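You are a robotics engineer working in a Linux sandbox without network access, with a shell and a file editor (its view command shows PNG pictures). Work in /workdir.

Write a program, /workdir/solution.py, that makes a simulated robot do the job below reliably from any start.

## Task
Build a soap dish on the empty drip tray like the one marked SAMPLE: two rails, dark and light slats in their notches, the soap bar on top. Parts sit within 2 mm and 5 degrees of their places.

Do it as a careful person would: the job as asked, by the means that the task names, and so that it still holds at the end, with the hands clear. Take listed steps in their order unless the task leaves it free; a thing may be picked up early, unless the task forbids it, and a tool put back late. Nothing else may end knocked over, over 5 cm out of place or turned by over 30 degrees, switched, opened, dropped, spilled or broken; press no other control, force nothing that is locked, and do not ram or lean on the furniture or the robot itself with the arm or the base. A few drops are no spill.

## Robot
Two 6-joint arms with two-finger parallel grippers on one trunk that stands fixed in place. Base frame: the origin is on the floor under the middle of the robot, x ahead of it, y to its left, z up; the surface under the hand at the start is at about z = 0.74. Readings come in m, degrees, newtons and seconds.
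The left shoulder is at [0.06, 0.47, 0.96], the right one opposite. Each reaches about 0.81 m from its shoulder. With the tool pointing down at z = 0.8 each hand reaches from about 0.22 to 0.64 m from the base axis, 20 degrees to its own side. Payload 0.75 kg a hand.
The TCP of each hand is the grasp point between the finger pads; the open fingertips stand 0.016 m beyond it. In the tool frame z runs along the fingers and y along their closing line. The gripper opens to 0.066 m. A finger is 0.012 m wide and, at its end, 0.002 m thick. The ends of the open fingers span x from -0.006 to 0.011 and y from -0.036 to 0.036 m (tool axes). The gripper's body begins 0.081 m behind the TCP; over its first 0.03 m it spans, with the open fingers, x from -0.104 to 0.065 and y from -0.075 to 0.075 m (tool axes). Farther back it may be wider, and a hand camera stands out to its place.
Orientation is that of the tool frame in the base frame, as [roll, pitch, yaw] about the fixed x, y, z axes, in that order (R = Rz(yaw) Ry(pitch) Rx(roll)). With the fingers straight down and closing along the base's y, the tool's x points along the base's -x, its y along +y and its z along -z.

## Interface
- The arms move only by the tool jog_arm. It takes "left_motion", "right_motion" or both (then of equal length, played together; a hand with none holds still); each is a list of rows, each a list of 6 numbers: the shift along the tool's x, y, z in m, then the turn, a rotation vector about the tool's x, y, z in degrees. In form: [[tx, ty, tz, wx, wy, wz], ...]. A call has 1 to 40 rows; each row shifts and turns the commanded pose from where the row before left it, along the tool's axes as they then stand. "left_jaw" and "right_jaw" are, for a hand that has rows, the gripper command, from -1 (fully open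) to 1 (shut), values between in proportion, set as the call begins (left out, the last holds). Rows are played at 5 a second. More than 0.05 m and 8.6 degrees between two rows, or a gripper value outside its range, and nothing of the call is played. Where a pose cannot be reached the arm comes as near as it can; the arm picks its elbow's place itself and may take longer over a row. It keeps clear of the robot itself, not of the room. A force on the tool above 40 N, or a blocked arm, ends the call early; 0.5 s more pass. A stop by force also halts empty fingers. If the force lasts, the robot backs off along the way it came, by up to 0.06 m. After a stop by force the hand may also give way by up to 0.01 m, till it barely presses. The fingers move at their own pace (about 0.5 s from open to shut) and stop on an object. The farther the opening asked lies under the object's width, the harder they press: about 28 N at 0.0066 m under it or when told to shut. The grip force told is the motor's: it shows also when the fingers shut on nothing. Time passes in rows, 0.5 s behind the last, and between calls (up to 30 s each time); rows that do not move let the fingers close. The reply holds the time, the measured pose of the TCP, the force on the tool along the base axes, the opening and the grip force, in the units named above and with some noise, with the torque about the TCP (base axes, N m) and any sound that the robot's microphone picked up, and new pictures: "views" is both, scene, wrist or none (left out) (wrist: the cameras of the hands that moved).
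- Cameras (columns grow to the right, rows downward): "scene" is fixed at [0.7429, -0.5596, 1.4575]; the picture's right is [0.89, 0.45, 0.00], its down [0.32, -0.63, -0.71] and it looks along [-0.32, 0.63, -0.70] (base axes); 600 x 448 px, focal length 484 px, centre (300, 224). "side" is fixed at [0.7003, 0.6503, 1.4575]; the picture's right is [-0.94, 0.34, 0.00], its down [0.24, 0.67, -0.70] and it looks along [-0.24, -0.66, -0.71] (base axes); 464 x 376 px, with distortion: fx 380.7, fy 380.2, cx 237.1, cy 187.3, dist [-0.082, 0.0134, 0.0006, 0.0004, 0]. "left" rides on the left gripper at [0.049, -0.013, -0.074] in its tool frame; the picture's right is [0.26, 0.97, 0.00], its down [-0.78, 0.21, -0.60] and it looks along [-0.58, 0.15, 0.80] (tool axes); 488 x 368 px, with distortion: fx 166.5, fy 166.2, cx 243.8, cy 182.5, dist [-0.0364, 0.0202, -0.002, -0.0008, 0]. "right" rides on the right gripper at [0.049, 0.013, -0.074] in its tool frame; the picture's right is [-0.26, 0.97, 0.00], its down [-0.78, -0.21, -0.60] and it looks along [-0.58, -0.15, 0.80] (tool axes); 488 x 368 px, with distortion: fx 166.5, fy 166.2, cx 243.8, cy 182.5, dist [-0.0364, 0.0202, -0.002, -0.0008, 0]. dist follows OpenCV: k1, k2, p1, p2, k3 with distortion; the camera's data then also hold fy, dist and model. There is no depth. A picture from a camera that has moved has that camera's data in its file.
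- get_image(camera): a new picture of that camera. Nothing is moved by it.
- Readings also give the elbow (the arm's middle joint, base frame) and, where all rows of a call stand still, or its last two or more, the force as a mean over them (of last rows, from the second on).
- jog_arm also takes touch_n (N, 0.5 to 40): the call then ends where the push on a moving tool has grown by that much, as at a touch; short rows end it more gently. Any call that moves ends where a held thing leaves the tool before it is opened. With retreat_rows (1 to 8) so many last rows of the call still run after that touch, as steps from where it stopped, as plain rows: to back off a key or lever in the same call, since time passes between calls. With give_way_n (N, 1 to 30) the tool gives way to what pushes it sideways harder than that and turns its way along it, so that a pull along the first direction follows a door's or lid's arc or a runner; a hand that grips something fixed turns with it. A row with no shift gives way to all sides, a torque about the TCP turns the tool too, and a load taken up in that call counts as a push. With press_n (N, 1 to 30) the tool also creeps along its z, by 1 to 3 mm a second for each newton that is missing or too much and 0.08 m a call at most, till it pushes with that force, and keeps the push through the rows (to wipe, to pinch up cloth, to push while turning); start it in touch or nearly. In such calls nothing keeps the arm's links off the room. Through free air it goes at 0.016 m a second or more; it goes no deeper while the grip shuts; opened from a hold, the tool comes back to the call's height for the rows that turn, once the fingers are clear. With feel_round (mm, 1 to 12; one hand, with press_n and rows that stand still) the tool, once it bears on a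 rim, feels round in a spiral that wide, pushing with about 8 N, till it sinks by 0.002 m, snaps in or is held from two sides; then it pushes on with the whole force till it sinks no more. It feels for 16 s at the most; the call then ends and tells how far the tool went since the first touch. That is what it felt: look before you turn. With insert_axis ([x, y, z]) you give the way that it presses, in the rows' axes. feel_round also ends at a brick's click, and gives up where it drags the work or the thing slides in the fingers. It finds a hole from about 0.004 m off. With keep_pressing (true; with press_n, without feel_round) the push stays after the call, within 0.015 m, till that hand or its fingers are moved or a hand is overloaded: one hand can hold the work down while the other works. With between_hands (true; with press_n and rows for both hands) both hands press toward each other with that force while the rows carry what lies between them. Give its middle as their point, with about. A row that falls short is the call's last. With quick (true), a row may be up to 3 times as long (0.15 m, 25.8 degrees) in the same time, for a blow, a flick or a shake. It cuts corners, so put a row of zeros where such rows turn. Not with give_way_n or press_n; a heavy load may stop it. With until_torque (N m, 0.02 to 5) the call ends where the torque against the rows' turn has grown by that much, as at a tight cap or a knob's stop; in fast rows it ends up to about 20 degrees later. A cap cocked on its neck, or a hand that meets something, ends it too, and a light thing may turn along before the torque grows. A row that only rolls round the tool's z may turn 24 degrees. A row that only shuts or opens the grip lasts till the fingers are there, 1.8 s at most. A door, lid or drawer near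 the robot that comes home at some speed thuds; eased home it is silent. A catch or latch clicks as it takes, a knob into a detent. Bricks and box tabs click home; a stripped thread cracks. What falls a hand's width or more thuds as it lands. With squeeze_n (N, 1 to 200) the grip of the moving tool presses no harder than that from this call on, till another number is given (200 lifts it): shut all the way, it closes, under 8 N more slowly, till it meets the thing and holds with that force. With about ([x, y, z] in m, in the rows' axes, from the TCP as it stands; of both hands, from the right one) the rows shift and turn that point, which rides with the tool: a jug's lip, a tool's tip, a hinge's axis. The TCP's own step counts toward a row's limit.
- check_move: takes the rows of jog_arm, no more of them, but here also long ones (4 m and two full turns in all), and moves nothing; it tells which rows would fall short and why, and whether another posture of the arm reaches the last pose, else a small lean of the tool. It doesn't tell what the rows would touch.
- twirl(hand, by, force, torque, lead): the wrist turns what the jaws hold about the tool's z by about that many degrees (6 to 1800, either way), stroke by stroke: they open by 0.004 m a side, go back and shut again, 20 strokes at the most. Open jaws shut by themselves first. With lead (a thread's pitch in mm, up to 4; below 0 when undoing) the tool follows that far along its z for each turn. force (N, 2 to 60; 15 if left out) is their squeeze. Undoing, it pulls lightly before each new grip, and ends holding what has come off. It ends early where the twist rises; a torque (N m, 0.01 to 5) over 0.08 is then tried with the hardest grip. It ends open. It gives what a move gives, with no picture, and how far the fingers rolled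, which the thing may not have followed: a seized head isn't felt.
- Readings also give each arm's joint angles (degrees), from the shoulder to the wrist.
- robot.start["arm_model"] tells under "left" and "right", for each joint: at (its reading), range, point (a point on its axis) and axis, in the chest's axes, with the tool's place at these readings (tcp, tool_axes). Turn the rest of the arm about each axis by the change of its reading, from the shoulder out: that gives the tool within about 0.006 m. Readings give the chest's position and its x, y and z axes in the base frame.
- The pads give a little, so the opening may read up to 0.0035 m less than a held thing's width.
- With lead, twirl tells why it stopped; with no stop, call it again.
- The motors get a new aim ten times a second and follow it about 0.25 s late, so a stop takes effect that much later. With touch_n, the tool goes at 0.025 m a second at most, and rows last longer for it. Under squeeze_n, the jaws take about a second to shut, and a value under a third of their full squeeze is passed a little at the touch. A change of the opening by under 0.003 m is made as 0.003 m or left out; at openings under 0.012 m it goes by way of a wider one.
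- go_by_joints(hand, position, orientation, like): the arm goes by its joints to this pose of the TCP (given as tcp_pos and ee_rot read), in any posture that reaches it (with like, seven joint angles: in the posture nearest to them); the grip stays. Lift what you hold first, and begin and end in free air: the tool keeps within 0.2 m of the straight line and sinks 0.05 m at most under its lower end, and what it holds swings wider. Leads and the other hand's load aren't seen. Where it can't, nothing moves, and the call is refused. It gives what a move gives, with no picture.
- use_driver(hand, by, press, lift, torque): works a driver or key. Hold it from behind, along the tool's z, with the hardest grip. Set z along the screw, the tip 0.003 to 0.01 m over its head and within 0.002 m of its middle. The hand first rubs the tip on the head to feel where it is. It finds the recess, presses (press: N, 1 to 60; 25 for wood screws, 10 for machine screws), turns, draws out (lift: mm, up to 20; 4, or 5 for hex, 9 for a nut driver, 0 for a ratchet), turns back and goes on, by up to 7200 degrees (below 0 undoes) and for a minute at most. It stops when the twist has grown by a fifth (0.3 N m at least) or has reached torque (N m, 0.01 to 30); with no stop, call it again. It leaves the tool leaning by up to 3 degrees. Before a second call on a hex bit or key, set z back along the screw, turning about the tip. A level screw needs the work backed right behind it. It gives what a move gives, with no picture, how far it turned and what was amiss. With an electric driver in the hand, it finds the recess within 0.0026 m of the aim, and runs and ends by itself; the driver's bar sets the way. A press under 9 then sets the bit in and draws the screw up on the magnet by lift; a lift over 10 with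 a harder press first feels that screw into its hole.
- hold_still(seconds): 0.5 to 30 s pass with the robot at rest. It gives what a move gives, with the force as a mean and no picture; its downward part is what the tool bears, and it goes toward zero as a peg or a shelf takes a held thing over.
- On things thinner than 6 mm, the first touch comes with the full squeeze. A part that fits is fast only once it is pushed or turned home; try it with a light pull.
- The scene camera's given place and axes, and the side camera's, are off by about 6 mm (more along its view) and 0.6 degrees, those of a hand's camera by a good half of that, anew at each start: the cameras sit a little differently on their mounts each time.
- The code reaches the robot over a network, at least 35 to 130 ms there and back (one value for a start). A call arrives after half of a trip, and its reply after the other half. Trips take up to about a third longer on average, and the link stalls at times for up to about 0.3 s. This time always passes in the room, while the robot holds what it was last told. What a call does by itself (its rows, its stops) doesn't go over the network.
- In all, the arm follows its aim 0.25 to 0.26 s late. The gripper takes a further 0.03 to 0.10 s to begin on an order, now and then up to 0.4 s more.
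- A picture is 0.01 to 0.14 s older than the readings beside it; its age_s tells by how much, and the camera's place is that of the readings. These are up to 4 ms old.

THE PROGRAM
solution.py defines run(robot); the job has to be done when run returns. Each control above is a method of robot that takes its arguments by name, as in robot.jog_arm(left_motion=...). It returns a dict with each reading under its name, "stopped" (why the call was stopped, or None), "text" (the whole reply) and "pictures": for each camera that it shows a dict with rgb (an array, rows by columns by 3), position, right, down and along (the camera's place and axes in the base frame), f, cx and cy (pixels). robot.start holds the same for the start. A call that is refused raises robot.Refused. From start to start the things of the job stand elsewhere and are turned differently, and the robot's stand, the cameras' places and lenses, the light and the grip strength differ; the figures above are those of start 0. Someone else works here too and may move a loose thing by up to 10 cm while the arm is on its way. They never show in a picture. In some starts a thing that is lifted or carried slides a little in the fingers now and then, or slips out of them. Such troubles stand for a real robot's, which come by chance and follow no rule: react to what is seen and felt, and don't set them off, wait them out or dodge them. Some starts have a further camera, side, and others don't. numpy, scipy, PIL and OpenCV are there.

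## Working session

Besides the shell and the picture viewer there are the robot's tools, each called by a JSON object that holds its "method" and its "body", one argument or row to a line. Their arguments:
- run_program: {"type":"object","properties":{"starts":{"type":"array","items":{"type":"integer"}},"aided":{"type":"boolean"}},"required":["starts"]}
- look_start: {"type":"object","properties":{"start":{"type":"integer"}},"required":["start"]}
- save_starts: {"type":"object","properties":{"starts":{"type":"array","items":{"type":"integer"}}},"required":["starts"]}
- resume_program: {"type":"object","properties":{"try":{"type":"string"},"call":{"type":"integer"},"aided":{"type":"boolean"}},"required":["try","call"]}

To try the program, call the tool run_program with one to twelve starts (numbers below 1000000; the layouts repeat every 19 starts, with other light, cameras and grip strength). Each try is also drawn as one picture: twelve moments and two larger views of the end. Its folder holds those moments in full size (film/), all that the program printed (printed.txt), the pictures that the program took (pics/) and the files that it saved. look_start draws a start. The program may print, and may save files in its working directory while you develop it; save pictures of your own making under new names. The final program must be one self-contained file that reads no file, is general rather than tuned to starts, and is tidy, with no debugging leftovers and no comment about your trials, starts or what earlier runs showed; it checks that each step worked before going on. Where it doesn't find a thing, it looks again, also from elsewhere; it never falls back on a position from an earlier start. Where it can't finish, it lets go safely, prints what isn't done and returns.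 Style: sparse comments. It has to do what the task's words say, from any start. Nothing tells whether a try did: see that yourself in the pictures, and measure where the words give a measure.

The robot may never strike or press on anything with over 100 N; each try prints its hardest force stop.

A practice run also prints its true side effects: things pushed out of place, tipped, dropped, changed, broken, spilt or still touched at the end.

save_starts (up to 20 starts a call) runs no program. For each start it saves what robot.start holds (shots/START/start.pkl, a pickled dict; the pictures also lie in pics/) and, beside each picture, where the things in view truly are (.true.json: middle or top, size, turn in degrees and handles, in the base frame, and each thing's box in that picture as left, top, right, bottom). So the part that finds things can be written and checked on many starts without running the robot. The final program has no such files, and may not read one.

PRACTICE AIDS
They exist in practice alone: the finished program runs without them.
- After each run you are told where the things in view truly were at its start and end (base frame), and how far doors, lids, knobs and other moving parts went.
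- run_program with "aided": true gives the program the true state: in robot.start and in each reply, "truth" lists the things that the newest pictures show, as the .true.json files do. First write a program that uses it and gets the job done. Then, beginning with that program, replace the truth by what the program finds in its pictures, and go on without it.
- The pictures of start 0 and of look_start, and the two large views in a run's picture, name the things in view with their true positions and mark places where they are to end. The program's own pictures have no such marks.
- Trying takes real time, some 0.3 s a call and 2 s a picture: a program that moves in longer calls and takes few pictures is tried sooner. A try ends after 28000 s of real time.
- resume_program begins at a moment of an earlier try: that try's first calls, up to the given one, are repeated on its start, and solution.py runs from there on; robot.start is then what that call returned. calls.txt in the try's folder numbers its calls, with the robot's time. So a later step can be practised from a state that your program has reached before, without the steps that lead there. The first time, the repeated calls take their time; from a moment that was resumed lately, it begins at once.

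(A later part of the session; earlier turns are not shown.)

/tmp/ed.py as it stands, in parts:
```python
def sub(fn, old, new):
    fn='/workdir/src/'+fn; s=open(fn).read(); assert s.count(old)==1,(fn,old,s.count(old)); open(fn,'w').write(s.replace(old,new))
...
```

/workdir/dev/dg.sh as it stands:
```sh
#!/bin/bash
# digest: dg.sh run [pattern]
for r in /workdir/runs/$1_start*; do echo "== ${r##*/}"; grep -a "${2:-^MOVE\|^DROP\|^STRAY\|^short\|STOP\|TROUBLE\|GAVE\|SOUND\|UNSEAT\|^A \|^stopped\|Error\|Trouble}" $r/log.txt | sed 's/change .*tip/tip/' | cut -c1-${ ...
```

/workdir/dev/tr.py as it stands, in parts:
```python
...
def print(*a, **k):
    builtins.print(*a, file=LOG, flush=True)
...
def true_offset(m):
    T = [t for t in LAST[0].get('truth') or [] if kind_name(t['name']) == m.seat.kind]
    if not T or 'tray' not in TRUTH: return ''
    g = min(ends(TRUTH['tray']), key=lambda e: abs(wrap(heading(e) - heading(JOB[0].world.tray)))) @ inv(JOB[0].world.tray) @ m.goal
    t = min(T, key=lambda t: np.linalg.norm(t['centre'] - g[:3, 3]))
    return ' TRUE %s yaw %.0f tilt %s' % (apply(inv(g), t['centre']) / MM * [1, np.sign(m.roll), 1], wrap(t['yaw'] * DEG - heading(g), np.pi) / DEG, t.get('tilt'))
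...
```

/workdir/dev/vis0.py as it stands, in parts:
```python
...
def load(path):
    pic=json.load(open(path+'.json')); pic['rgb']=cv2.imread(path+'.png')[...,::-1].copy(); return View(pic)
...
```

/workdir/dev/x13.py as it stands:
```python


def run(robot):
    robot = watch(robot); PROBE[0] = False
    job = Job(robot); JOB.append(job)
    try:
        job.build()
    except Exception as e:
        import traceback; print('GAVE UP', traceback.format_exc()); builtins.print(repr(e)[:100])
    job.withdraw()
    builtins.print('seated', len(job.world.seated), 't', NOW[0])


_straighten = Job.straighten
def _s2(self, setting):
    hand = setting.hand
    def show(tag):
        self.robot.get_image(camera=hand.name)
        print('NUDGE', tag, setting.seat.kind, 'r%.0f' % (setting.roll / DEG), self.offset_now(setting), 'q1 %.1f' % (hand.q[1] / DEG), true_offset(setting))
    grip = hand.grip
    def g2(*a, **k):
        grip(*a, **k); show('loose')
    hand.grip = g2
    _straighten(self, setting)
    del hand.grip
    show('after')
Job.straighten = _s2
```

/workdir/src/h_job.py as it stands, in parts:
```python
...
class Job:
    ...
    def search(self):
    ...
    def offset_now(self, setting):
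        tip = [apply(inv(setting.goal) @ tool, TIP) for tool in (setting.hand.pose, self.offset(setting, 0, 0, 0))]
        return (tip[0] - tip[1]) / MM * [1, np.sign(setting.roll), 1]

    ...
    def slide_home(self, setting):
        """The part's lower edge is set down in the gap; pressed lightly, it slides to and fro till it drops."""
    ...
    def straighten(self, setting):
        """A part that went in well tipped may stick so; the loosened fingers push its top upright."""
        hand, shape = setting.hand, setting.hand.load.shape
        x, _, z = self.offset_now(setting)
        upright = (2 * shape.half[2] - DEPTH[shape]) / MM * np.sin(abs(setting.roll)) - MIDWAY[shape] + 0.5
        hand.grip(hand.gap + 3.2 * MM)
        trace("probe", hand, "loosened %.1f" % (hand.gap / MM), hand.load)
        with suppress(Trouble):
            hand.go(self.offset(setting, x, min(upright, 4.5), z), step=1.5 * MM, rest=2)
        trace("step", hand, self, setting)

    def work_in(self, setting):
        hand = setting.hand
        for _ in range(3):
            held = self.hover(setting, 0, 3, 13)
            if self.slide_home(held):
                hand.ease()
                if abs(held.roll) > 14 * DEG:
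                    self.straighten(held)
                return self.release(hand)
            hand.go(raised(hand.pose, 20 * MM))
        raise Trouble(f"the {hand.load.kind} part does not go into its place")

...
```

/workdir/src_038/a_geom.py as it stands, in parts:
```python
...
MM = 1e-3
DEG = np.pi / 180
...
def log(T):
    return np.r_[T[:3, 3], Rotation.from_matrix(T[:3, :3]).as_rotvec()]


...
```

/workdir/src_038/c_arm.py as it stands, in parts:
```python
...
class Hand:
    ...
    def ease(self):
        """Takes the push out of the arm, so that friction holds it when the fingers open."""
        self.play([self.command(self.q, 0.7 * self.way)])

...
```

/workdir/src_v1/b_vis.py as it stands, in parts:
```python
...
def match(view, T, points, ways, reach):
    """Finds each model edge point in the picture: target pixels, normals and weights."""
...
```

```bash
cd /workdir; for r in runs/041_start*; do echo "== ${r##*/}"; grep -a "^NUDGE\|^A \|TROUBLE\|short\|STOP\|SOUND\|seat.*tilt [1-9]" $r/log.txt | sed 's/NUDGE //; s/ v[0-9]* TRUE/ T/' | awk '/^loose/{a=$0; next} /^after/{n=split(a,p,"tilt "); m=split($0,q,"tilt "); if (p[2]+0>4 || q[2]+0>4) print a " => " $0; else ok++; next} {print} END{print ok " quiet"}' | cut -c1-200; done
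```

```text
== 041_start1054
loose rail r20 [0.6 3.3 3.8] q1 67.7  TRUE [ 0. -1.  0.] yaw 0 tilt 7 => after rail r20 [2.2 4.6 3.2] q1 68.5  TRUE [0. 0. 0.] yaw 0 tilt 2
  seat light agree 0.37 [-0.1  0.8 -0.9 -0.2 -0.  -0. ] T [  0. -24.  21.] 180.0 tilt 25 d [-0.1 -1.2 -2.9] -0.0
  seat light agree 0.81 [  0.4   0.4   2.  -24.6  -0.3   0. ] T [  0. -24.  21.] 180.0 tilt 25 d [ 0.4 -1.6  0. ] 0.1
A light part sits badly; setting it again.
loose dark r-18 [-0.5  3.6  1.7] q1 67.0  TRUE [-0.  1.  1.] yaw 0 tilt 6 => after dark r-18 [-0.2  3.7  1.3] q1 67.1  TRUE [-0.  1.  1.] yaw 0 tilt 7
 quiet
== 041_start1073
loose rail r20 [0.4 2.3 2.6] q1 66.8  TRUE [-0. -1.  1.] yaw 0 tilt 10 => after rail r20 [1.1 4.3 2.7] q1 67.8  TRUE [-0. -0.  0.] yaw 0 tilt 2
  seat dark agree 0.45 [-0.1  0.  -0.2 -0.2  0.1  0.1] T [ 1. 53. 21.] 0.0 tilt 17 d [-1.1 -1.  -2.2] 0.1
  seat dark agree 0.85 [  1.    1.    0.9 -16.1  -0.   -0.2] T [ 1. 53. 21.] 0.0 tilt 17 d [ 0.   0.  -1.1] -0.2
A dark part sits badly; setting it again.
loose dark r-16 [0.8 3.8 2.4] q1 67.5  TRUE [-0.  1.  3.] yaw 1 tilt 15 => after dark r-16 [1.9 2.6 4.3] q1 67.0  TRUE [-0.  0.  3.] yaw 0 tilt 16
  seat dark agree 0.55 [ 0.2  0.2  0.1 -0.2  0.7  0.1] T [  0. -52.  22.] 180.0 tilt 14 d [ 0.2  0.2 -2.9] 0.1
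  seat dark agree 0.88 [  1.   -0.8   1.9 -15.2   1.9   0.2] T [  0. -52.  22.] 180.0 tilt 14 d [ 1.  -0.8 -1.1] -0.1
A dark part sits badly; setting it again.
 quiet
== 041_start1092
loose rail r21 [-0.9  2.6  5.2] q1 66.8  TRUE [ 0.  0. -0.] yaw 0 tilt 0 => after rail r21 [0.4 5.2 8.8] q1 67.7  TRUE [0. 1. 1.] yaw 0 tilt 11
TROUBLE None the light part is not where it was seen
 quiet
== 041_start1111
loose rail r20 [0.1 2.6 3.6] q1 66.6  TRUE [ 1. -1.  1.] yaw 0 tilt 11 => after rail r20 [-0.1  5.   3.8] q1 67.3  TRUE [1. 0. 0.] yaw 0 tilt 0
TROUBLE None the light part is not where it was seen
TROUBLE None the dark part does not go into its place
  seat dark agree 0.36 [-0.1  1.  -1.  -0.3  0.5  0. ] T [ -1. -52.  21.] 179.0 tilt 29 d [ 0.1  1.  -3. ] 0.0
  seat dark agree 0.67 [ 0.8  1.9  0.4 -8.6 -0.4  0.6] T [ -1. -52.  21.] 179.0 tilt 29 d [ 1.   1.9 -1.6] 0.6
  seat dark agree 0.58 [ 0.   0.9 -0.8 -0.2 -0.3 -0.2]  TRUE [ -1. -52.  21.] 179.0 tilt 28 d [ 0.1  0.9 -2.8] -0.2
A dark part sits badly; setting it again.
TROUBLE None the dish is not as it was left
A soap part sits badly; setting it again.
 quiet
== 041_start32
  seat dark agree 0.49 [ 0.1 -1.2 -1.2  1.  -0.7  0.4] T [  0. -52.  21.] -1.0 tilt 18 d [ 0.1 -1.2 -3.2] 1.4
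  seat dark agree 0.87 [ 1.  -1.1  2.3 17.6  0.8 -0.8] T [  0. -52.  21.] -1.0 tilt 18 d [ 1.  -1.1  0.3] 0.3
A dark part sits badly; setting it again.
TROUBLE None the soap part is not where it was seen
1 quiet
== 041_start47
loose rail r20 [-0.3  2.4  3. ] q1 67.3  TRUE [ 0. -1.  0.] yaw 0 tilt 7 => after rail r20 [0.8 4.4 1.9] q1 68.3  TRUE [0. 0. 0.] yaw 0 tilt 1
loose dark r-16 [1.8 4.4 5.7] q1 66.5  TRUE [0.9 2.  4. ] yaw 3 tilt 20 => after dark r-16 [-0.8  1.6  1.7] q1 66.4  TRUE [-0.1  0.   2. ] yaw 0 tilt 24
  seat dark agree 0.55 [-0.   0.4 -0.2 -0.3  0.8  0.1] T [ -1. -52.  21.] -1.0 tilt 16 d [ 0.1  0.4 -2.2] 0.1
  seat dark agree 0.89 [ -0.   -0.9   1.2 -16.2   0.8   0.4] T [ -1. -52.  21.] -1.0 tilt 16 d [ 0.1 -0.9 -0.8] 0.3
A dark part sits badly; setting it again.
 quiet
== 041_start58
TROUBLE None the dark part is not where it was seen
 quiet
== 041_start66
loose rail r20 [-1.1  2.   3. ] q1 67.1  TRUE [ 0. -2.  1.] yaw 0 tilt 11 => after rail r20 [-0.7  4.3  1.5] q1 68.1  TRUE [ 0. -1.  0.] yaw 0 tilt 5
  seat light agree 0.38 [ 0.3  0.2 -0.6  0.8  0.   0.1] T [ 0. 27. 21.] 0.0 tilt 25 d [ 0.3 -0.8 -2.6] 0.1
  seat light agree 0.98 [  0.    0.6   2.  -24.5  -0.2   0.1] T [ 0. 27. 21.] 0.0 tilt 25 d [ 0.  -0.4  0. ] 0.1
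A light part sits badly; setting it again.
TROUBLE None the light part has slid in the fingers
  seat dark agree 0.41 [ 0.1  0.9 -0.7 -0.2  0.4  0.1] T [ -1. -52.  21.] 0.0 tilt 29 d [ 1.1  0.9 -2.7] 0.1
  seat dark agree 0.64 [-0.8  2.9  1.4 -5.7  0.4  0.5] T [ -1. -52.  21.] 0.0 tilt 29 d [ 0.2  2.9 -0.6] 0.5
A dark part sits badly; setting it again.
 quiet
```

```bash
cd /workdir; cat > dev/slats.py <<'E'
import sys,glob,re
import numpy as np
rows=[]
for pat in sys.argv[1:]:
  for r in sorted(glob.glob(f'/workdir/runs/{pat}_start*')):
    try: L=open(r+'/log.txt',errors='ignore').read().split('\nMOVE ')[1:]
    except FileNotFoundError: continue
    for m in L:
        h=m.split('\n')[0]
        if 'SEAT' not in h or not re.search(' (dark|light) ',h): continue
        steps=[np.array(s.split(),float) for s in re.findall(r'\n  step \[([^\]]*)\]',m)]
        if not steps: continue
        seat=re.search(r'\n  seat .*TRUE \[([^\]]*)\] (\S+) tilt (\S+)',m)
        held=re.findall(r'\n  held .*TRUE \[([^\]]*)\] (\S+) tilt (\S+) d \[([^\]]*)\] (\S+)',m)
        bad='sits badly' in m or 'UNSEATED' in m or 'not seen in' in m
        bad=bad and bool(re.search('A (dark|light)|UNSEATED.*(dark|light)',m))
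        roll=float(re.search(r' r(-?[\d.]+)$',h).group(1))
        rows.append((r.split('/')[-1],h,roll,steps,bad,seat and seat.groups(),held[-1] if held else None))
if __name__=='__main__':
    np.set_printoptions(precision=1,suppress=True)
    for lo,hi in((0,10.5),(10.5,14),(14,18),(18,40)):
        R=[x for x in rows if lo<abs(x[2])<=hi]; print(lo,hi,len(R),'bad',sum(x[4] for x in R),'steps',np.mean([len(x[3]) for x in R]) if R else 0)
    for x in rows:
        if x[4]: print(x[0],' '.join(x[1].split()[2:]),'|',' '.join('(%.0f %.1f %.1f)'%tuple(s) for s in x[3][-5:]),len(x[3]),'|',x[5] and (x[5][1],x[5][2]))
E
python3 dev/slats.py 034 035 036 041 | cut -c1-250
```

```text
0 10.5 174 bad 5 steps 4.14367816091954
10.5 14 14 bad 1 steps 4.785714285714286
14 18 13 bad 6 steps 7.6923076923076925
18 40 2 bad 0 steps 24.0
034_start66 dark [-284 -74] l c6.0 a-5 l42 p0 SEAT [ 0 -52] r-16.0 | (-1 2.2 5.1) (-2 0.2 2.4) (1 1.9 1.7) (1 2.1 1.6) 4 | ('-3.0', '5')
034_start72 dark [-147 287] l c4.0 a2 l42 p0 SEAT [ 1 52] r-17.5 | (-0 2.3 4.1) (-1 -0.3 1.5) (-1 -0.0 1.2) 3 | ('0.0', '18')
035_start104 dark [-274 -93] l c6.1 a-5 l42 p-10 SEAT [ 0 -52] r-14.5 | (2 2.4 1.6) (2 2.5 1.7) (-1 1.1 2.1) (-1 1.2 1.8) (-1 1.2 1.6) 7 | ('176.0', '5')
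036_start47 dark [-304 -183] l c6.5 a-5 l38 p0 SEAT [ 0 -52] r-17.5 | (0 3.1 4.7) (-0 0.4 1.2) (1 1.5 1.2) 3 | ('-1.0', '26')
036_start711 light [-56 264] l c0.0 a2 l38 p0 SEAT [ 0 26] r-10.0 | (-1 -2.8 6.0) (3 -1.9 3.8) (-0 -1.7 4.4) (0 -0.9 1.6) (2 -0.7 1.3) 6 | ('-179.0', '11')
041_start1054 light [-127 78] l c1.8 a2 l42 p0 SEAT [ 0 -26] r-10.0 | (2 4.4 10.7) (-1 -0.6 6.3) (2 0.3 2.8) (-2 -0.5 0.5) (-1 -0.2 0.1) 5 | ('180.0', '25')
041_start1073 dark [-262 219] l c0.0 a2 l38 p0 SEAT [ 0 52] r-10.0 | (0 3.9 6.5) (-0 -0.5 3.1) (2 0.3 2.5) (-1 0.3 0.5) (-1 -0.0 -0.3) 5 | ('0.0', '17')
041_start1073 dark [-266 -74] l c6.1 a-5 l42 p0 SEAT [ 0 -52] r-16.0 | (-2 0.5 4.8) (-0 0.7 3.5) (2 2.2 1.4) (2 2.3 1.3) (2 2.6 4.3) 8 | ('180.0', '14')
041_start32 dark [-205 178] r c0.4 a2 l42 p5 SEAT [ 0 -52] r10.0 | (1 -0.4 3.8) (3 1.1 2.9) (-1 -0.6 3.4) (-0 -0.0 0.8) (1 0.6 1.0) 6 | ('-1.0', '18')
041_start47 dark [-271 -85] l c6.0 a-5 l38 p-5 SEAT [ 0 -52] r-16.0 | (-1 3.1 6.3) (-2 1.3 3.8) (0 1.9 1.3) (0 2.3 1.3) (-1 1.6 1.7) 5 | ('-1.0', '16')
041_start66 light [-138 184] l c0.0 a2 l38 p0 SEAT [ 0 26] r-10.0 | (0 2.8 6.3) (-1 -0.5 1.2) (1 -0.0 1.4) 3 | ('0.0', '25')
041_start66 dark [-285 -75] l c5.3 a-12 l42 p0 SEAT [ 0 -52] r-11.5 | (-1 0.9 6.0) (2 0.6 3.6) (-2 0.2 3.4) (-0 0.2 1.7) (-0 1.0 2.2) 6 | ('0.0', '29')
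```

```bash
cd /workdir; grep -a -n "^MOVE" runs/041_start66/log.txt | cut -c1-100 | head -12; grep -a -A18 "light \[-138  184\]" runs/041_start66/log.txt | cut -c1-170 | head -24; python3 - <<'E'
import pickle,glob
for f in sorted(glob.glob('/workdir/runs/041_start66/v0[5-7]*.pkl')):
    d=pickle.load(open(f,'rb')); print(f[-8:-4],d['tag'],d['call'],end='; ')
E
```

```text
14:MOVE 39 t148 rail [-125  -78] l c0.0 a-11 l38 p0 SEAT [-27   0] r10.0
31:MOVE 67 t215 rail [-258 -213] r c12.1 a0 l33 p0 STAGE
39:MOVE 83 t255 rail [-253 -203] l c9.6 a-36 l38 p-5 SEAT [27  0] r20.5
63:MOVE 119 t338 dark [-260  123] l c0.0 a2 l38 p0 SEAT [0 0] r-10.0
93:MOVE 159 t430 light [-138  184] l c0.0 a2 l38 p0 SEAT [ 0 26] r-10.0
112:MOVE 186 t490 light [ 0 27] l c1.0 a2 l38 p0 SEAT [ 0 26] r-10.0
128:MOVE 213 t550 light [-124  -43] l c0.0 a2 l38 p0 SEAT [ 0 26] r-10.0
145:MOVE 241 t624 light [-123   76] l c1.6 a2 l38 p0 SEAT [  0 -26] r-10.0
162:MOVE 267 t684 dark [-260  220] l c0.0 a2 l38 p0 SEAT [ 0 52] r-10.0
180:MOVE 293 t750 dark [-290  -86] r c8.3 a16 l24 p0 STAGE
188:MOVE 312 t796 dark [-285  -75] l c5.3 a-12 l42 p0 SEAT [  0 -52] r-11.5
210:MOVE 343 t880 dark [ -1 -49] l c16.4 a-32 l42 p5 STAGE
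MOVE 159 t430 light [-138  184] l c0.0 a2 l38 p0 SEAT [ 0 26] r-10.0
  held light agree 0.87 change [-0.6  1.5  0.3 -0.1 -0.  -0.4] tip [ 2.9 -1.3 41.1] lean 38.1 v054 TRUE [-140.  184.    1.] 37.0 tilt 0 d [-0.5 -0.2  0.4] -0.1
  held light agree 0.82 change [0.3 0.  0.1 0.  0.  0.3] tip [ 1.5  0.6 15. ] lean 38.2 v055 TRUE [-140.  184.    1.] 37.0 tilt 0 d [-0.5 -0.   0.1] 0.3
  down miss [ 0.7 -1.3  0.4] F [ 1.  -1.9  3. ] gap 26.7
  shut miss [ 0.6 -1.1  0.2] F [ 1.  -1.6  4.4] gap 9.9
  held light agree 0.77 change [ 0.2 -1.3 -0.8 -0.1  0.6 -0.4] tip [ 1.6 -0.1  3. ] lean 38.6 v056 TRUE [-139.  182.   30.] 37.0 tilt 0 d [-0.5  0.6 -0. ] -0.2
  tray left agree 0.95 inn [-0.3  0.3 -0.3 -0.2 -0.2  0.1] err [-0.2 -0.   0.1  2.7  1.1 -2. ] [18.9  2.2  2.1] 0.24 v057
  held light agree 0.80 change [ 0.5  0.3  0.1 -0.   0.2 -0.1] tip [1.4 0.  3.2] lean 38.8 v058 TRUE [-1. 26. 53.] 0.0 tilt 10 d [ 1.4  0.3 -1.3] -0.4
refit left -10.0 -10.0
  tray left agree 0.96 inn [ 0.2  0.1  0.3 -0.2 -0.1  0.2] err [-0.2 -0.   0.1  2.8  1.  -2.1] [19.3  2.5  2.1] 0.23 v059
  held light agree 0.91 change [-0.   0.1 -0.2 -0.1 -0.2 -0. ] tip [1.7 0.  3.1] lean 38.3 v060 TRUE [-2. 24. 37.] 0.0 tilt 10 d [ 1.1  0.1 -1.2] -0.2
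  step [0.3 2.8 6.3] F [-9.4  8.7  4.4] 
  step [-0.6 -0.5  1.2] F [-10.1   9.5   3.3] 
  step [ 0.6 -0.   1.4] F [-8.1  7.7  5.5] 
  tray left agree 0.85 inn [-0.8 -0.5 -0.5 -0.1  0.4  0.1] err [-0.2 -0.1  0.1  2.5  1.2 -2. ] [19.4  2.6  2.6] 0.22 v061
  tray left agree 0.85 inn [ 0.9 -0.4  0.7  0.1 -0.1 -0. ] err [-0.2 -0.   0.1  2.6  1.1 -2. ] [19.   2.3  2.3] 0.22 v062
  seat light agree 0.38 [ 0.3  0.2 -0.6  0.8  0.   0.1] v063 TRUE [ 0. 27. 21.] 0.0 tilt 25 d [ 0.3 -0.8 -2.6] 0.1
  seat light agree 0.98 [  0.    0.6   2.  -24.5  -0.2   0.1] v064 TRUE [ 0. 27. 21.] 0.0 tilt 25 d [ 0.  -0.4  0. ] 0.1
A light part sits badly; setting it again.
v050 held 145; v051 tray 156; v052 tray 159; v053 seat 159; v054 held 161; v055 held 163; v056 held 169; v057 tray 171; v058 held 171; v059 tray 173; v060 held 173; v061 tray 183; v062 tray 186; v063 seat 186; v064 seat 186; v065 tray 188; v066 held 188; v067 tray 190; v068 held 190; v069 held 196; v070 tray 198; v071 held 198; v072 held 202; v073 tray 210; v074 tray 213; v075 held 216; v076 held 218; v077 held 223; v078 tray 226; v079 held 226; 
```

```bash
cd /workdir; python3 - <<'E'
exec(open('/tmp/ed.py').read())
sub('h_job.py','min(upright, 4.5), z), step','min(upright, 4.5), min(z, 2)), step')
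E
cat dev/x4.py > dev/x13.py; cat >> dev/x13.py <<'E'


_slide = Job.slide_home; _release = Job.release; CUR = [None]
def show(job, tag):
    setting, hold = CUR[0]; hand = setting.hand
    job.robot.get_image(camera=hand.name)
    keep = hand.hold; hand.hold = hold
    print('REL', tag, setting.seat.kind, 'r%.0f' % (setting.roll / DEG), job.offset_now(setting), 'gap %.1f' % (hand.gap / MM), true_offset(setting))
    hand.hold = keep
def _s2(self, setting):
    ok = _slide(self, setting)
    if ok:
        CUR[0] = setting, setting.hand.hold; show(self, 'home')
    return ok
def _r2(self, hand):
    if not CUR[0]: return _release(self, hand)
    grip = hand.grip
    def g2(*a, **k):
        grip(*a, **k); show(self, 'open')
    hand.grip = g2
    try: _release(self, hand)
    finally: del hand.grip
    show(self, 'up'); CUR[0] = None
Job.slide_home = _s2; Job.release = _r2
E
dev/build.sh dev/tr.py dev/x13.py
```

```text
(no output)
```

{"method": "run_program", "body": {
  "starts": [1054,1073,66,47,1130,1111,32,1149],
  "aided": true
}}

```text
start 1054: the program ran to its end; ended at 808 s after 330 calls; force stops 0; side effects: none; picture: runs/042_start1054/film.png
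truly, at the start (base frame, m): notched rail middle [0.383, -0.133, 0.75], turned 18.0 degrees; notched rail middle [0.514, 0.003, 0.75], turned 93.0 degrees; dark slat middle [0.376, 0.299, 0.749], turned 141.0 degrees; light slat middle [0.512, 0.156, 0.749], turned -122.0 degrees; dark slat middle [0.377, 0.203, 0.749], turned -93.0 degrees; light slat middle [0.497, 0.264, 0.749], turned 37.0 degrees; dark slat middle [0.347, -0.007, 0.749], turned -2.0 degrees; spearmint soap bar middle [0.685, 0.319, 0.752], turned -104.0 degrees; rosemary scent bottle middle [0.498, -0.255, 0.788], turned -87.0 degrees; spearmint scent bottle middle [0.588, -0.235, 0.788], turned -86.0 degrees; drip tray middle [0.638, 0.08, 0.748], turned -90.0 degrees
truly, at the end (base frame, m): notched rail middle [0.666, 0.081, 0.758], turned -90.0 degrees; notched rail middle [0.612, 0.081, 0.758], turned 90.0 degrees; dark slat middle [0.639, 0.081, 0.767], turned 0.0 degrees; light slat middle [0.639, 0.055, 0.767], turned 0.0 degrees; dark slat middle [0.639, 0.133, 0.767], turned 180.0 degrees; light slat middle [0.639, 0.107, 0.767], turned 0.0 degrees; dark slat middle [0.64, 0.029, 0.767], turned 180.0 degrees; spearmint soap bar middle [0.639, 0.081, 0.788], turned 90.0 degrees; rosemary scent bottle middle [0.498, -0.255, 0.788], turned -87.0 degrees; spearmint scent bottle middle [0.588, -0.235, 0.788], turned -86.0 degrees
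seated 8 t 808.1

start 1073: the program ran to its end; ended at 968 s after 431 calls; force stops 0; side effects: none; picture: runs/042_start1073/film.png
truly, at the start (base frame, m): notched rail middle [0.383, -0.133, 0.75], turned 18.0 degrees; notched rail middle [0.514, 0.003, 0.75], turned 93.0 degrees; dark slat middle [0.376, 0.299, 0.749], turned 141.0 degrees; light slat middle [0.512, 0.156, 0.749], turned -122.0 degrees; dark slat middle [0.377, 0.203, 0.749], turned -93.0 degrees; light slat middle [0.497, 0.264, 0.749], turned 37.0 degrees; dark slat middle [0.347, -0.007, 0.749], turned -2.0 degrees; spearmint soap bar middle [0.685, 0.319, 0.752], turned -104.0 degrees; rosemary scent bottle middle [0.498, -0.255, 0.788], turned -87.0 degrees; drip tray middle [0.638, 0.08, 0.748], turned -90.0 degrees; spearmint scent bottle middle [0.588, -0.235, 0.788], turned -86.0 degrees
truly, at the end (base frame, m): notched rail middle [0.664, 0.081, 0.758], turned -90.0 degrees; notched rail middle [0.61, 0.081, 0.758], turned 90.0 degrees; dark slat middle [0.637, 0.133, 0.767], turned -1.0 degrees; light slat middle [0.636, 0.055, 0.767], turned 180.0 degrees; dark slat middle [0.637, 0.081, 0.767], turned 179.0 degrees; light slat middle [0.637, 0.107, 0.767], turned -1.0 degrees; dark slat middle [0.637, 0.029, 0.767], turned 180.0 degrees; spearmint soap bar middle [0.637, 0.081, 0.788], turned 90.0 degrees; rosemary scent bottle middle [0.498, -0.255, 0.788], turned -87.0 degrees; spearmint scent bottle middle [0.588, -0.235, 0.788], turned -86.0 degrees
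seated 8 t 968.3

start 66: the program ran to its end; ended at 794 s after 325 calls; force stops 0; side effects: none; picture: runs/042_start66/film.png
truly, at the start (base frame, m): notched rail middle [0.383, -0.133, 0.75], turned 18.0 degrees; notched rail middle [0.514, 0.003, 0.75], turned 93.0 degrees; dark slat middle [0.376, 0.299, 0.749], turned 141.0 degrees; light slat middle [0.512, 0.156, 0.749], turned -122.0 degrees; dark slat middle [0.377, 0.203, 0.749], turned -93.0 degrees; light slat middle [0.497, 0.264, 0.749], turned 37.0 degrees; dark slat middle [0.347, -0.007, 0.749], turned -2.0 degrees; spearmint soap bar middle [0.685, 0.319, 0.752], turned -104.0 degrees; rosemary scent bottle middle [0.498, -0.255, 0.788], turned -87.0 degrees; spearmint scent bottle middle [0.588, -0.235, 0.788], turned -86.0 degrees; drip tray middle [0.638, 0.08, 0.748], turned -90.0 degrees
truly, at the end (base frame, m): notched rail middle [0.666, 0.08, 0.758], turned -90.0 degrees; notched rail middle [0.612, 0.08, 0.758], turned 90.0 degrees; dark slat middle [0.64, 0.08, 0.767], turned 0.0 degrees; light slat middle [0.64, 0.054, 0.767], turned -1.0 degrees; dark slat middle [0.639, 0.132, 0.767], turned 180.0 degrees; light slat middle [0.64, 0.106, 0.767], turned 0.0 degrees; dark slat middle [0.64, 0.028, 0.767], turned 179.0 degrees; spearmint soap bar middle [0.639, 0.082, 0.788], turned 90.0 degrees; rosemary scent bottle middle [0.498, -0.255, 0.788], turned -87.0 degrees; spearmint scent bottle middle [0.588, -0.235, 0.788], turned -86.0 degrees
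seated 8 t 793.9

start 47: the program ran to its end; ended at 810 s after 343 calls; force stops 0; side effects: none; picture: runs/042_start47/film.png
truly, at the start (base frame, m): notched rail middle [0.383, -0.133, 0.75], turned 18.0 degrees; notched rail middle [0.514, 0.003, 0.75], turned 93.0 degrees; dark slat middle [0.376, 0.3, 0.749], turned 141.0 degrees; light slat middle [0.512, 0.156, 0.749], turned -122.0 degrees; dark slat middle [0.377, 0.203, 0.749], turned -93.0 degrees; light slat middle [0.497, 0.264, 0.749], turned 37.0 degrees; dark slat middle [0.347, -0.006, 0.749], turned -2.0 degrees; spearmint soap bar middle [0.684, 0.32, 0.752], turned -104.0 degrees; rosemary scent bottle middle [0.498, -0.255, 0.788], turned -87.0 degrees; spearmint scent bottle middle [0.588, -0.235, 0.788], turned -86.0 degrees; drip tray middle [0.638, 0.08, 0.748], turned -90.0 degrees
truly, at the end (base frame, m): notched rail middle [0.665, 0.08, 0.758], turned -91.0 degrees; notched rail middle [0.611, 0.081, 0.758], turned 89.0 degrees; dark slat middle [0.639, 0.133, 0.767], turned -1.0 degrees; light slat middle [0.638, 0.054, 0.767], turned 179.0 degrees; dark slat middle [0.639, 0.081, 0.767], turned 179.0 degrees; light slat middle [0.638, 0.107, 0.767], turned -1.0 degrees; dark slat middle [0.638, 0.028, 0.767], turned -1.0 degrees; spearmint soap bar middle [0.637, 0.081, 0.788], turned 90.0 degrees; rosemary scent bottle middle [0.498, -0.255, 0.788], turned -87.0 degrees; spearmint scent bottle middle [0.588, -0.235, 0.788], turned -86.0 degrees
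seated 8 t 810.4

start 1130: the program ran to its end; ended at 884 s after 379 calls; force stops 0; side effects: none; picture: runs/042_start1130/film.png
truly, at the start (base frame, m): notched rail middle [0.383, -0.133, 0.75], turned 18.0 degrees; notched rail middle [0.514, 0.003, 0.75], turned 93.0 degrees; dark slat middle [0.376, 0.3, 0.749], turned 141.0 degrees; light slat middle [0.512, 0.156, 0.749], turned -122.0 degrees; dark slat middle [0.377, 0.203, 0.749], turned -93.0 degrees; light slat middle [0.497, 0.264, 0.749], turned 37.0 degrees; dark slat middle [0.347, -0.006, 0.749], turned -2.0 degrees; spearmint soap bar middle [0.684, 0.32, 0.752], turned -104.0 degrees; rosemary scent bottle middle [0.498, -0.255, 0.788], turned -87.0 degrees; spearmint scent bottle middle [0.588, -0.235, 0.788], turned -86.0 degrees; drip tray middle [0.638, 0.08, 0.748], turned -90.0 degrees
truly, at the end (base frame, m): notched rail middle [0.666, 0.079, 0.758], turned -91.0 degrees; notched rail middle [0.612, 0.08, 0.758], turned 89.0 degrees; dark slat middle [0.639, 0.132, 0.767], turned -2.0 degrees; light slat middle [0.638, 0.053, 0.767], turned 179.0 degrees; dark slat middle [0.639, 0.079, 0.767], turned 179.0 degrees; light slat middle [0.639, 0.105, 0.767], turned -2.0 degrees; dark slat middle [0.638, 0.027, 0.767], turned -1.0 degrees; spearmint soap bar middle [0.638, 0.08, 0.788], turned -91.0 degrees; rosemary scent bottle middle [0.498, -0.255, 0.788], turned -87.0 degrees; spearmint scent bottle middle [0.588, -0.235, 0.788], turned -86.0 degrees
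seated 8 t 884.3

start 1111: the program ran to its end; ended at 877 s after 372 calls; force stops 0; side effects: none; picture: runs/042_start1111/film.png
truly, at the start (base frame, m): notched rail middle [0.383, -0.133, 0.75], turned 18.0 degrees; notched rail middle [0.514, 0.003, 0.75], turned 93.0 degrees; dark slat middle [0.376, 0.3, 0.749], turned 141.0 degrees; light slat middle [0.512, 0.156, 0.749], turned -122.0 degrees; dark slat middle [0.377, 0.203, 0.749], turned -93.0 degrees; light slat middle [0.497, 0.264, 0.749], turned 37.0 degrees; dark slat middle [0.347, -0.006, 0.749], turned -2.0 degrees; spearmint soap bar middle [0.684, 0.32, 0.752], turned -104.0 degrees; rosemary scent bottle middle [0.498, -0.255, 0.788], turned -87.0 degrees; spearmint scent bottle middle [0.588, -0.235, 0.788], turned -86.0 degrees; drip tray middle [0.638, 0.08, 0.748], turned -90.0 degrees; eucalyptus scent bottle middle [0.683, -0.265, 0.788], turned -96.0 degrees
truly, at the end (base frame, m): notched rail middle [0.666, 0.079, 0.758], turned -90.0 degrees; notched rail middle [0.612, 0.081, 0.758], turned 90.0 degrees; dark slat middle [0.639, 0.132, 0.767], turned -1.0 degrees; light slat middle [0.639, 0.054, 0.767], turned 178.0 degrees; dark slat middle [0.639, 0.08, 0.767], turned 179.0 degrees; light slat middle [0.639, 0.106, 0.767], turned -1.0 degrees; dark slat middle [0.639, 0.028, 0.767], turned 179.0 degrees; spearmint soap bar middle [0.639, 0.081, 0.788], turned 90.0 degrees; rosemary scent bottle middle [0.498, -0.255, 0.788], turned -87.0 degrees; spearmint scent bottle middle [0.588, -0.235, 0.788], turned -86.0 degrees
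seated 8 t 876.8

start 32: the program ran to its end; ended at 921 s after 375 calls; force stops 0; side effects: none; picture: runs/042_start32/film.png
truly, at the start (base frame, m): notched rail middle [0.368, 0.042, 0.75], turned -87.0 degrees; notched rail middle [0.581, -0.208, 0.75], turned -56.0 degrees; dark slat middle [0.478, 0.236, 0.749], turned 148.0 degrees; light slat middle [0.469, -0.116, 0.749], turned 5.0 degrees; dark slat middle [0.42, -0.196, 0.749], turned 118.0 degrees; light slat middle [0.322, 0.151, 0.749], turned -92.0 degrees; dark slat middle [0.615, 0.205, 0.749], turned 21.0 degrees; spearmint soap bar middle [0.447, 0.112, 0.752], turned -28.0 degrees; drip tray middle [0.588, -0.02, 0.748], turned -90.0 degrees; rosemary scent bottle middle [0.448, -0.355, 0.788], turned -87.0 degrees
truly, at the end (base frame, m): notched rail middle [0.562, -0.019, 0.758], turned -90.0 degrees; notched rail middle [0.616, -0.019, 0.758], turned 90.0 degrees; dark slat middle [0.588, -0.071, 0.767], turned 0.0 degrees; light slat middle [0.589, 0.007, 0.767], turned -1.0 degrees; dark slat middle [0.589, -0.019, 0.767], turned 179.0 degrees; light slat middle [0.589, -0.045, 0.767], turned 179.0 degrees; dark slat middle [0.589, 0.033, 0.767], turned 0.0 degrees; spearmint soap bar middle [0.589, -0.019, 0.788], turned 90.0 degrees; rosemary scent bottle middle [0.448, -0.355, 0.788], turned -87.0 degrees; spearmint scent bottle middle [0.538, -0.335, 0.788], turned -86.0 degrees; eucalyptus scent bottle middle [0.633, -0.365, 0.788], turned -96.0 degrees
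seated 8 t 920.6

start 1149: the program ran to its end; ended at 1273 s after 543 calls; force stops 0; side effects: none; picture: runs/042_start1149/film.png
truly, at the start (base frame, m): notched rail middle [0.383, -0.133, 0.75], turned 18.0 degrees; notched rail middle [0.514, 0.003, 0.75], turned 93.0 degrees; dark slat middle [0.376, 0.299, 0.749], turned 141.0 degrees; light slat middle [0.512, 0.156, 0.749], turned -122.0 degrees; dark slat middle [0.377, 0.203, 0.749], turned -93.0 degrees; light slat middle [0.497, 0.264, 0.749], turned 37.0 degrees; dark slat middle [0.347, -0.007, 0.749], turned -2.0 degrees; spearmint soap bar middle [0.685, 0.319, 0.752], turned -104.0 degrees; drip tray middle [0.638, 0.08, 0.748], turned -90.0 degrees; rosemary scent bottle middle [0.498, -0.255, 0.788], turned -87.0 degrees
truly, at the end (base frame, m): notched rail middle [0.664, 0.08, 0.758], turned -90.0 degrees; notched rail middle [0.61, 0.081, 0.758], turned 90.0 degrees; dark slat middle [0.637, 0.133, 0.767], turned -1.0 degrees; light slat middle [0.637, 0.055, 0.767], turned -2.0 degrees; dark slat middle [0.637, 0.081, 0.767], turned 179.0 degrees; light slat middle [0.637, 0.107, 0.767], turned -1.0 degrees; dark slat middle [0.637, 0.029, 0.767], turned -1.0 degrees; spearmint soap bar middle [0.638, 0.081, 0.788], turned 90.0 degrees; rosemary scent bottle middle [0.498, -0.255, 0.788], turned -87.0 degrees; spearmint scent bottle middle [0.588, -0.235, 0.788], turned -86.0 degrees
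seated 8 t 1273.1
```

```bash
cd /workdir; cat > dev/rel.py <<'E'
import sys,glob,re
import numpy as np
np.set_printoptions(precision=1,suppress=True)
A=[]
for pat in sys.argv[1:]:
  for r in sorted(glob.glob(f'/workdir/runs/{pat}_start*')):
    L=[l for l in open(r+'/log.txt',errors='ignore') if l.startswith('REL')]
    for k in range(0,len(L)-2,3):
        P=[re.match(r'REL (\w+) (\w+) r(\S+) \[([^\]]*)\] gap (\S+)\s+TRUE \[([^\]]*)\] yaw (\S+) tilt (\S+)',l) for l in L[k:k+3]]
        if not all(P): continue
        g=[(np.array(p[4].split(),float),float(p[5]),np.array(p[6].split(),float),float(p[7]),float(p[8])) for p in P]
        bad=g[2][4]>3 or g[2][2][2]>0.6
        A.append((P[0][2],abs(float(P[0][3])),*g[0][0],*g[1][0],*g[2][0],g[0][2][2],g[0][4],g[1][2][2],g[1][4],bad))
        if bad or g[1][4]>8: print(r[-9:],P[0][2],P[0][3],'BAD' if bad else '   ',' | '.join('%s g%.0f T%s y%.0f t%.0f'%x for x in g))
for kind in('rail','slat'):
    B=np.array([a[1:] for a in A if (a[0]=='rail')==(kind=='rail')],float)
    print(kind,len(B),'\n mean',B.mean(0),'\n sd  ',B.std(0))
E
python3 dev/rel.py 042; dev/dg.sh 042 '^A \|TROUBLE\|short\|STOP\|SOUND' | tr '\n' ';' | cut -c1-1500
```

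```text
start1073 light -10 BAD [-0.5  0.3  0.5] g10 T[-1. -1.  2.] y0 t11 | [1.1 1.4 5. ] g23 T[0. 0. 2.] y0 t28 | [ 2.8 -0.1 42.3] g23 T[0. 0. 2.] y0 t28
start1111 dark -18 BAD [1.8 1.8 1.5] g10 T[ 1.9 -0.   3. ] y1 t17 | [2.9 3.9 3.9] g18 T[-0.1  1.   2. ] y0 t30 | [ 3.5  3.9 40.5] g18 T[-0.1  1.   2. ] y0 t32
start1130 dark -16 BAD [0.3 2.  2.2] g10 T[ 1. -0.  3.] y0 t16 | [2.  3.7 5.5] g23 T[0. 1. 2.] y0 t32 | [ 1.4  2.  35.1] g23 T[0. 1. 2.] y-1 t31
start1130 dark -13     [1.4 1.8 1.3] g10 T[ 1.9 -0.   3. ] y0 t13 | [2.7 3.8 3.3] g18 T[ 1.9 -0.   2. ] y-1 t13 | [ 2.1  5.1 36.9] g18 T[0.9 1.  0. ] y0 t0
start1149 light -10 BAD [-0.2  1.4  0.1] g10 T[ 0. -0.  1.] y0 t11 | [0.3 3.8 3. ] g20 T[ 0. -0.  2.] y0 t29 | [ 0.5  4.6 39.6] g20 T[0. 1. 2.] y0 t31
start1149 dark -16 BAD [0.  1.4 1.4] g10 T[ 0. -0.  3.] y0 t16 | [0.2 3.9 3.5] g20 T[ 0. -0.  2.] y-2 t24 | [-0.2  3.3 35.9] g20 T[-1. -0.  2.] y-1 t14
start1149 dark -16 BAD [1.3 1.  1.6] g10 T[ 0. -2.  4.] y0 t17 | [1.3 2.7 3.2] g18 T[ 0. -1.  2.] y-1 t25 | [ 1.5 -1.2 31.2] g18 T[ 0. -0.  2.] y-1 t25
start1149 dark -10 BAD [-0.   0.3  2.5] g10 T[-1. -1.  5.] y-1 t11 | [-0.5  2.6  3.5] g23 T[-1. -0.  2.] y-1 t25 | [-1.1  1.5 35.1] g23 T[-1. -0.  2.] y-1 t26
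2_start47 dark -18     [0.7 1.  0.3] g10 T[ 1.9 -1.   2. ] y0 t18 | [0.  3.2 2.3] g18 T[ 0.9 -1.   2. ] y0 t14 | [-1.2  2.7 34.3] g18 T[ 0.9 -0.   0. ] y0 t0
rail 16 
 mean [14.9 -0.   0.9  1.5  0.1  3.   2.2 -0.1  2.7 35.8  2.2 15.2  0.   0.
  0. ] 
 sd   [4.9 0.6 0.6 1.2 1.  1.8 1.4 1.8 1.9 2.7 1.1 5.2 0.  0.  0. ]
slat 48 
 mean [11.2  0.3  0.4  0.7  0.3  1.3  1.3 -0.4  0.8 34.8  1.9 11.4  0.4  4.6
  0.1] 
 sd   [2.5 1.3 0.9 0.9 1.4 1.6 2.  2.1 2.  3.4 1.1 2.4 0.8 9.9 0.4]
== 042_start1054;TROUBLE None the dark part is not where it was seen;== 042_start1073;A light part sits badly; setting it again.;A dark part sits badly; setting it again.;== 042_start1111;A dark part sits badly; setting it again.;== 042_start1130;A dark part sits badly; setting it again.;TROUBLE None the soap part is not where it was seen;== 042_start1149;A light part sits badly; setting it again.;A dark part sits badly; setting it again.;A dark part sits badly; setting it again.;A dark part sits badly; setting it again.;== 042_start32;TROUBLE None the light part is not where it was seen;TROUBLE None the light part has slid in the fingers;== 042_start47;== 042_start66;TROUBLE None the dark part is not where it was seen;
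```

```bash
cd /workdir; grep -a -n "^MOVE\|^REL\|^A " runs/042_start1073/log.txt | grep -a -B6 -A1 "A light" | cut -c1-130; grep -n get_image runs/042_start1073/calls.txt | awk '{print $1}' | cut -d: -f2 | tr '\n' ' '; cat > solution.py <<'E'
import numpy as np
def run(robot):
    s = robot.start
    print(s['t'], s['left_tcp_pos'], s['left_ee_rot'], s['left_joint angles'], s['left_ft_force'], s['left_finger_gap'])
    r = robot.get_image(camera='left')
    print([(t['centre'], t.get('tilt')) for t in r['truth'] if 'light' in t['name']])
E
```

```text
103:REL open light r-10 [-1.   0.   1.2] gap 22.9  TRUE [-1.  0.  0.] yaw 0 tilt 0
104:REL up light r-10 [-1.2  0.7 36. ] gap 22.9  TRUE [-1.  0.  0.] yaw 0 tilt 0
108:MOVE 177 t444 light [-127   78] l c1.6 a2 l38 p0 SEAT [  0 -26] r-10.0
125:REL home light r-10 [-0.5  0.3  0.5] gap 9.9  TRUE [-1. -1.  2.] yaw 0 tilt 11
126:REL open light r-10 [1.1 1.4 5. ] gap 22.9  TRUE [0. 0. 2.] yaw 0 tilt 28
127:REL up light r-10 [ 2.8 -0.1 42.3] gap 22.9  TRUE [0. 0. 2.] yaw 0 tilt 28
132:A light part sits badly; setting it again.
133:MOVE 209 t512 light [  1 -26] l c4.5 a-5 l42 p5 SEAT [  0 -26] r-10.0
58 61 63 108 113 115 138 141 143 166 169 171 198 201 203 230 233 235 258 261 263 291 294 296 360 365 367 
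```

{"method": "resume_program", "body": {
  "try": "042_start1073",
  "call": 199,
  "aided": true
}}

```text
start 1073: the program ran to its end; ended at 485 s after 1 calls; force stops 0; side effects: sd slat1 is still touched; picture: runs/043_start1073/film.png
truly, at the start (base frame, m): notched rail middle [0.383, -0.133, 0.75], turned 18.0 degrees; notched rail middle [0.514, 0.003, 0.75], turned 93.0 degrees; dark slat middle [0.376, 0.299, 0.749], turned 141.0 degrees; light slat middle [0.512, 0.156, 0.749], turned -122.0 degrees; dark slat middle [0.377, 0.203, 0.749], turned -93.0 degrees; light slat middle [0.497, 0.264, 0.749], turned 37.0 degrees; dark slat middle [0.347, -0.007, 0.749], turned -2.0 degrees; spearmint soap bar middle [0.685, 0.319, 0.752], turned -104.0 degrees; rosemary scent bottle middle [0.498, -0.255, 0.788], turned -87.0 degrees; drip tray middle [0.638, 0.08, 0.748], turned -90.0 degrees; spearmint scent bottle middle [0.588, -0.235, 0.788], turned -86.0 degrees
truly, at the end (base frame, m): notched rail middle [0.664, 0.081, 0.758], turned -90.0 degrees; notched rail middle [0.61, 0.081, 0.758], turned 90.0 degrees; dark slat middle [0.376, 0.299, 0.749], turned 141.0 degrees; light slat middle [0.638, 0.054, 0.773], turned -180.0 degrees; dark slat middle [0.637, 0.081, 0.767], turned -180.0 degrees; light slat middle [0.637, 0.107, 0.767], turned 0.0 degrees; dark slat middle [0.347, -0.007, 0.749], turned -2.0 degrees; spearmint soap bar middle [0.685, 0.319, 0.752], turned -104.0 degrees; drip tray middle [0.638, 0.08, 0.748], turned -90.0 degrees; sample soap dish middle [0.836, 0.158, 0.786], turned -108.0 degrees; spearmint scent bottle middle [0.588, -0.235, 0.788], turned -86.0 degrees; rosemary scent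 bottle middle [0.498, -0.255, 0.788], turned -87.0 degrees; eucalyptus scent bottle middle [0.683, -0.265, 0.788], turned -96.0 degrees
484.8 [0.6217, 0.0458, 0.7873] [165.6, -38.9, 8.3] [42.1, 66.4, 0.0, 40.7, -29.4, 39.2, -117.3] [0.9, -1.0, 1.4] 0.0099
[([0.638, 0.054, 0.773], 11), ([0.637, 0.107, 0.767], 0)]
```

{"method": "resume_program", "body": {
  "try": "042_start1073",
  "call": 197,
  "aided": true
}}

```text
start 1073: the program ran to its end; ended at 484 s after 1 calls; force stops 0; side effects: sd slat1 is still touched; picture: runs/044_start1073/film.png
truly, at the start (base frame, m): notched rail middle [0.383, -0.133, 0.75], turned 18.0 degrees; notched rail middle [0.514, 0.003, 0.75], turned 93.0 degrees; dark slat middle [0.376, 0.299, 0.749], turned 141.0 degrees; light slat middle [0.512, 0.156, 0.749], turned -122.0 degrees; dark slat middle [0.377, 0.203, 0.749], turned -93.0 degrees; light slat middle [0.497, 0.264, 0.749], turned 37.0 degrees; dark slat middle [0.347, -0.007, 0.749], turned -2.0 degrees; spearmint soap bar middle [0.685, 0.319, 0.752], turned -104.0 degrees; rosemary scent bottle middle [0.498, -0.255, 0.788], turned -87.0 degrees; drip tray middle [0.638, 0.08, 0.748], turned -90.0 degrees; spearmint scent bottle middle [0.588, -0.235, 0.788], turned -86.0 degrees
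truly, at the end (base frame, m): notched rail middle [0.664, 0.081, 0.758], turned -90.0 degrees; notched rail middle [0.61, 0.081, 0.758], turned 90.0 degrees; dark slat middle [0.376, 0.299, 0.749], turned 141.0 degrees; light slat middle [0.637, 0.055, 0.769], turned -180.0 degrees; dark slat middle [0.637, 0.081, 0.767], turned -180.0 degrees; light slat middle [0.637, 0.107, 0.767], turned 0.0 degrees; dark slat middle [0.347, -0.007, 0.749], turned -2.0 degrees; spearmint soap bar middle [0.685, 0.319, 0.752], turned -104.0 degrees; drip tray middle [0.638, 0.08, 0.748], turned -90.0 degrees; sample soap dish middle [0.836, 0.158, 0.786], turned -108.0 degrees; spearmint scent bottle middle [0.588, -0.235, 0.788], turned -86.0 degrees; rosemary scent bottle middle [0.498, -0.255, 0.788], turned -87.0 degrees; eucalyptus scent bottle middle [0.683, -0.265, 0.788], turned -96.0 degrees
483.7 [0.6205, 0.0471, 0.7831] [165.8, -38.8, 8.2] [42.1, 66.3, 0.0, 41.5, -29.9, 38.7, -116.8] [-12.4, 11.6, 3.5] 0.0099
[([0.637, 0.055, 0.769], 11), ([0.637, 0.107, 0.767], 0)]
```

```bash
cd /workdir; python3 - <<'E'
exec(open('/tmp/ed.py').read())
sub('h_job.py','''            if self.slide_home(held):
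                hand.ease()
''','''            if self.slide_home(held):
''')
E
dev/build.sh dev/tr.py dev/x13.py
```

```text
(no output)
```

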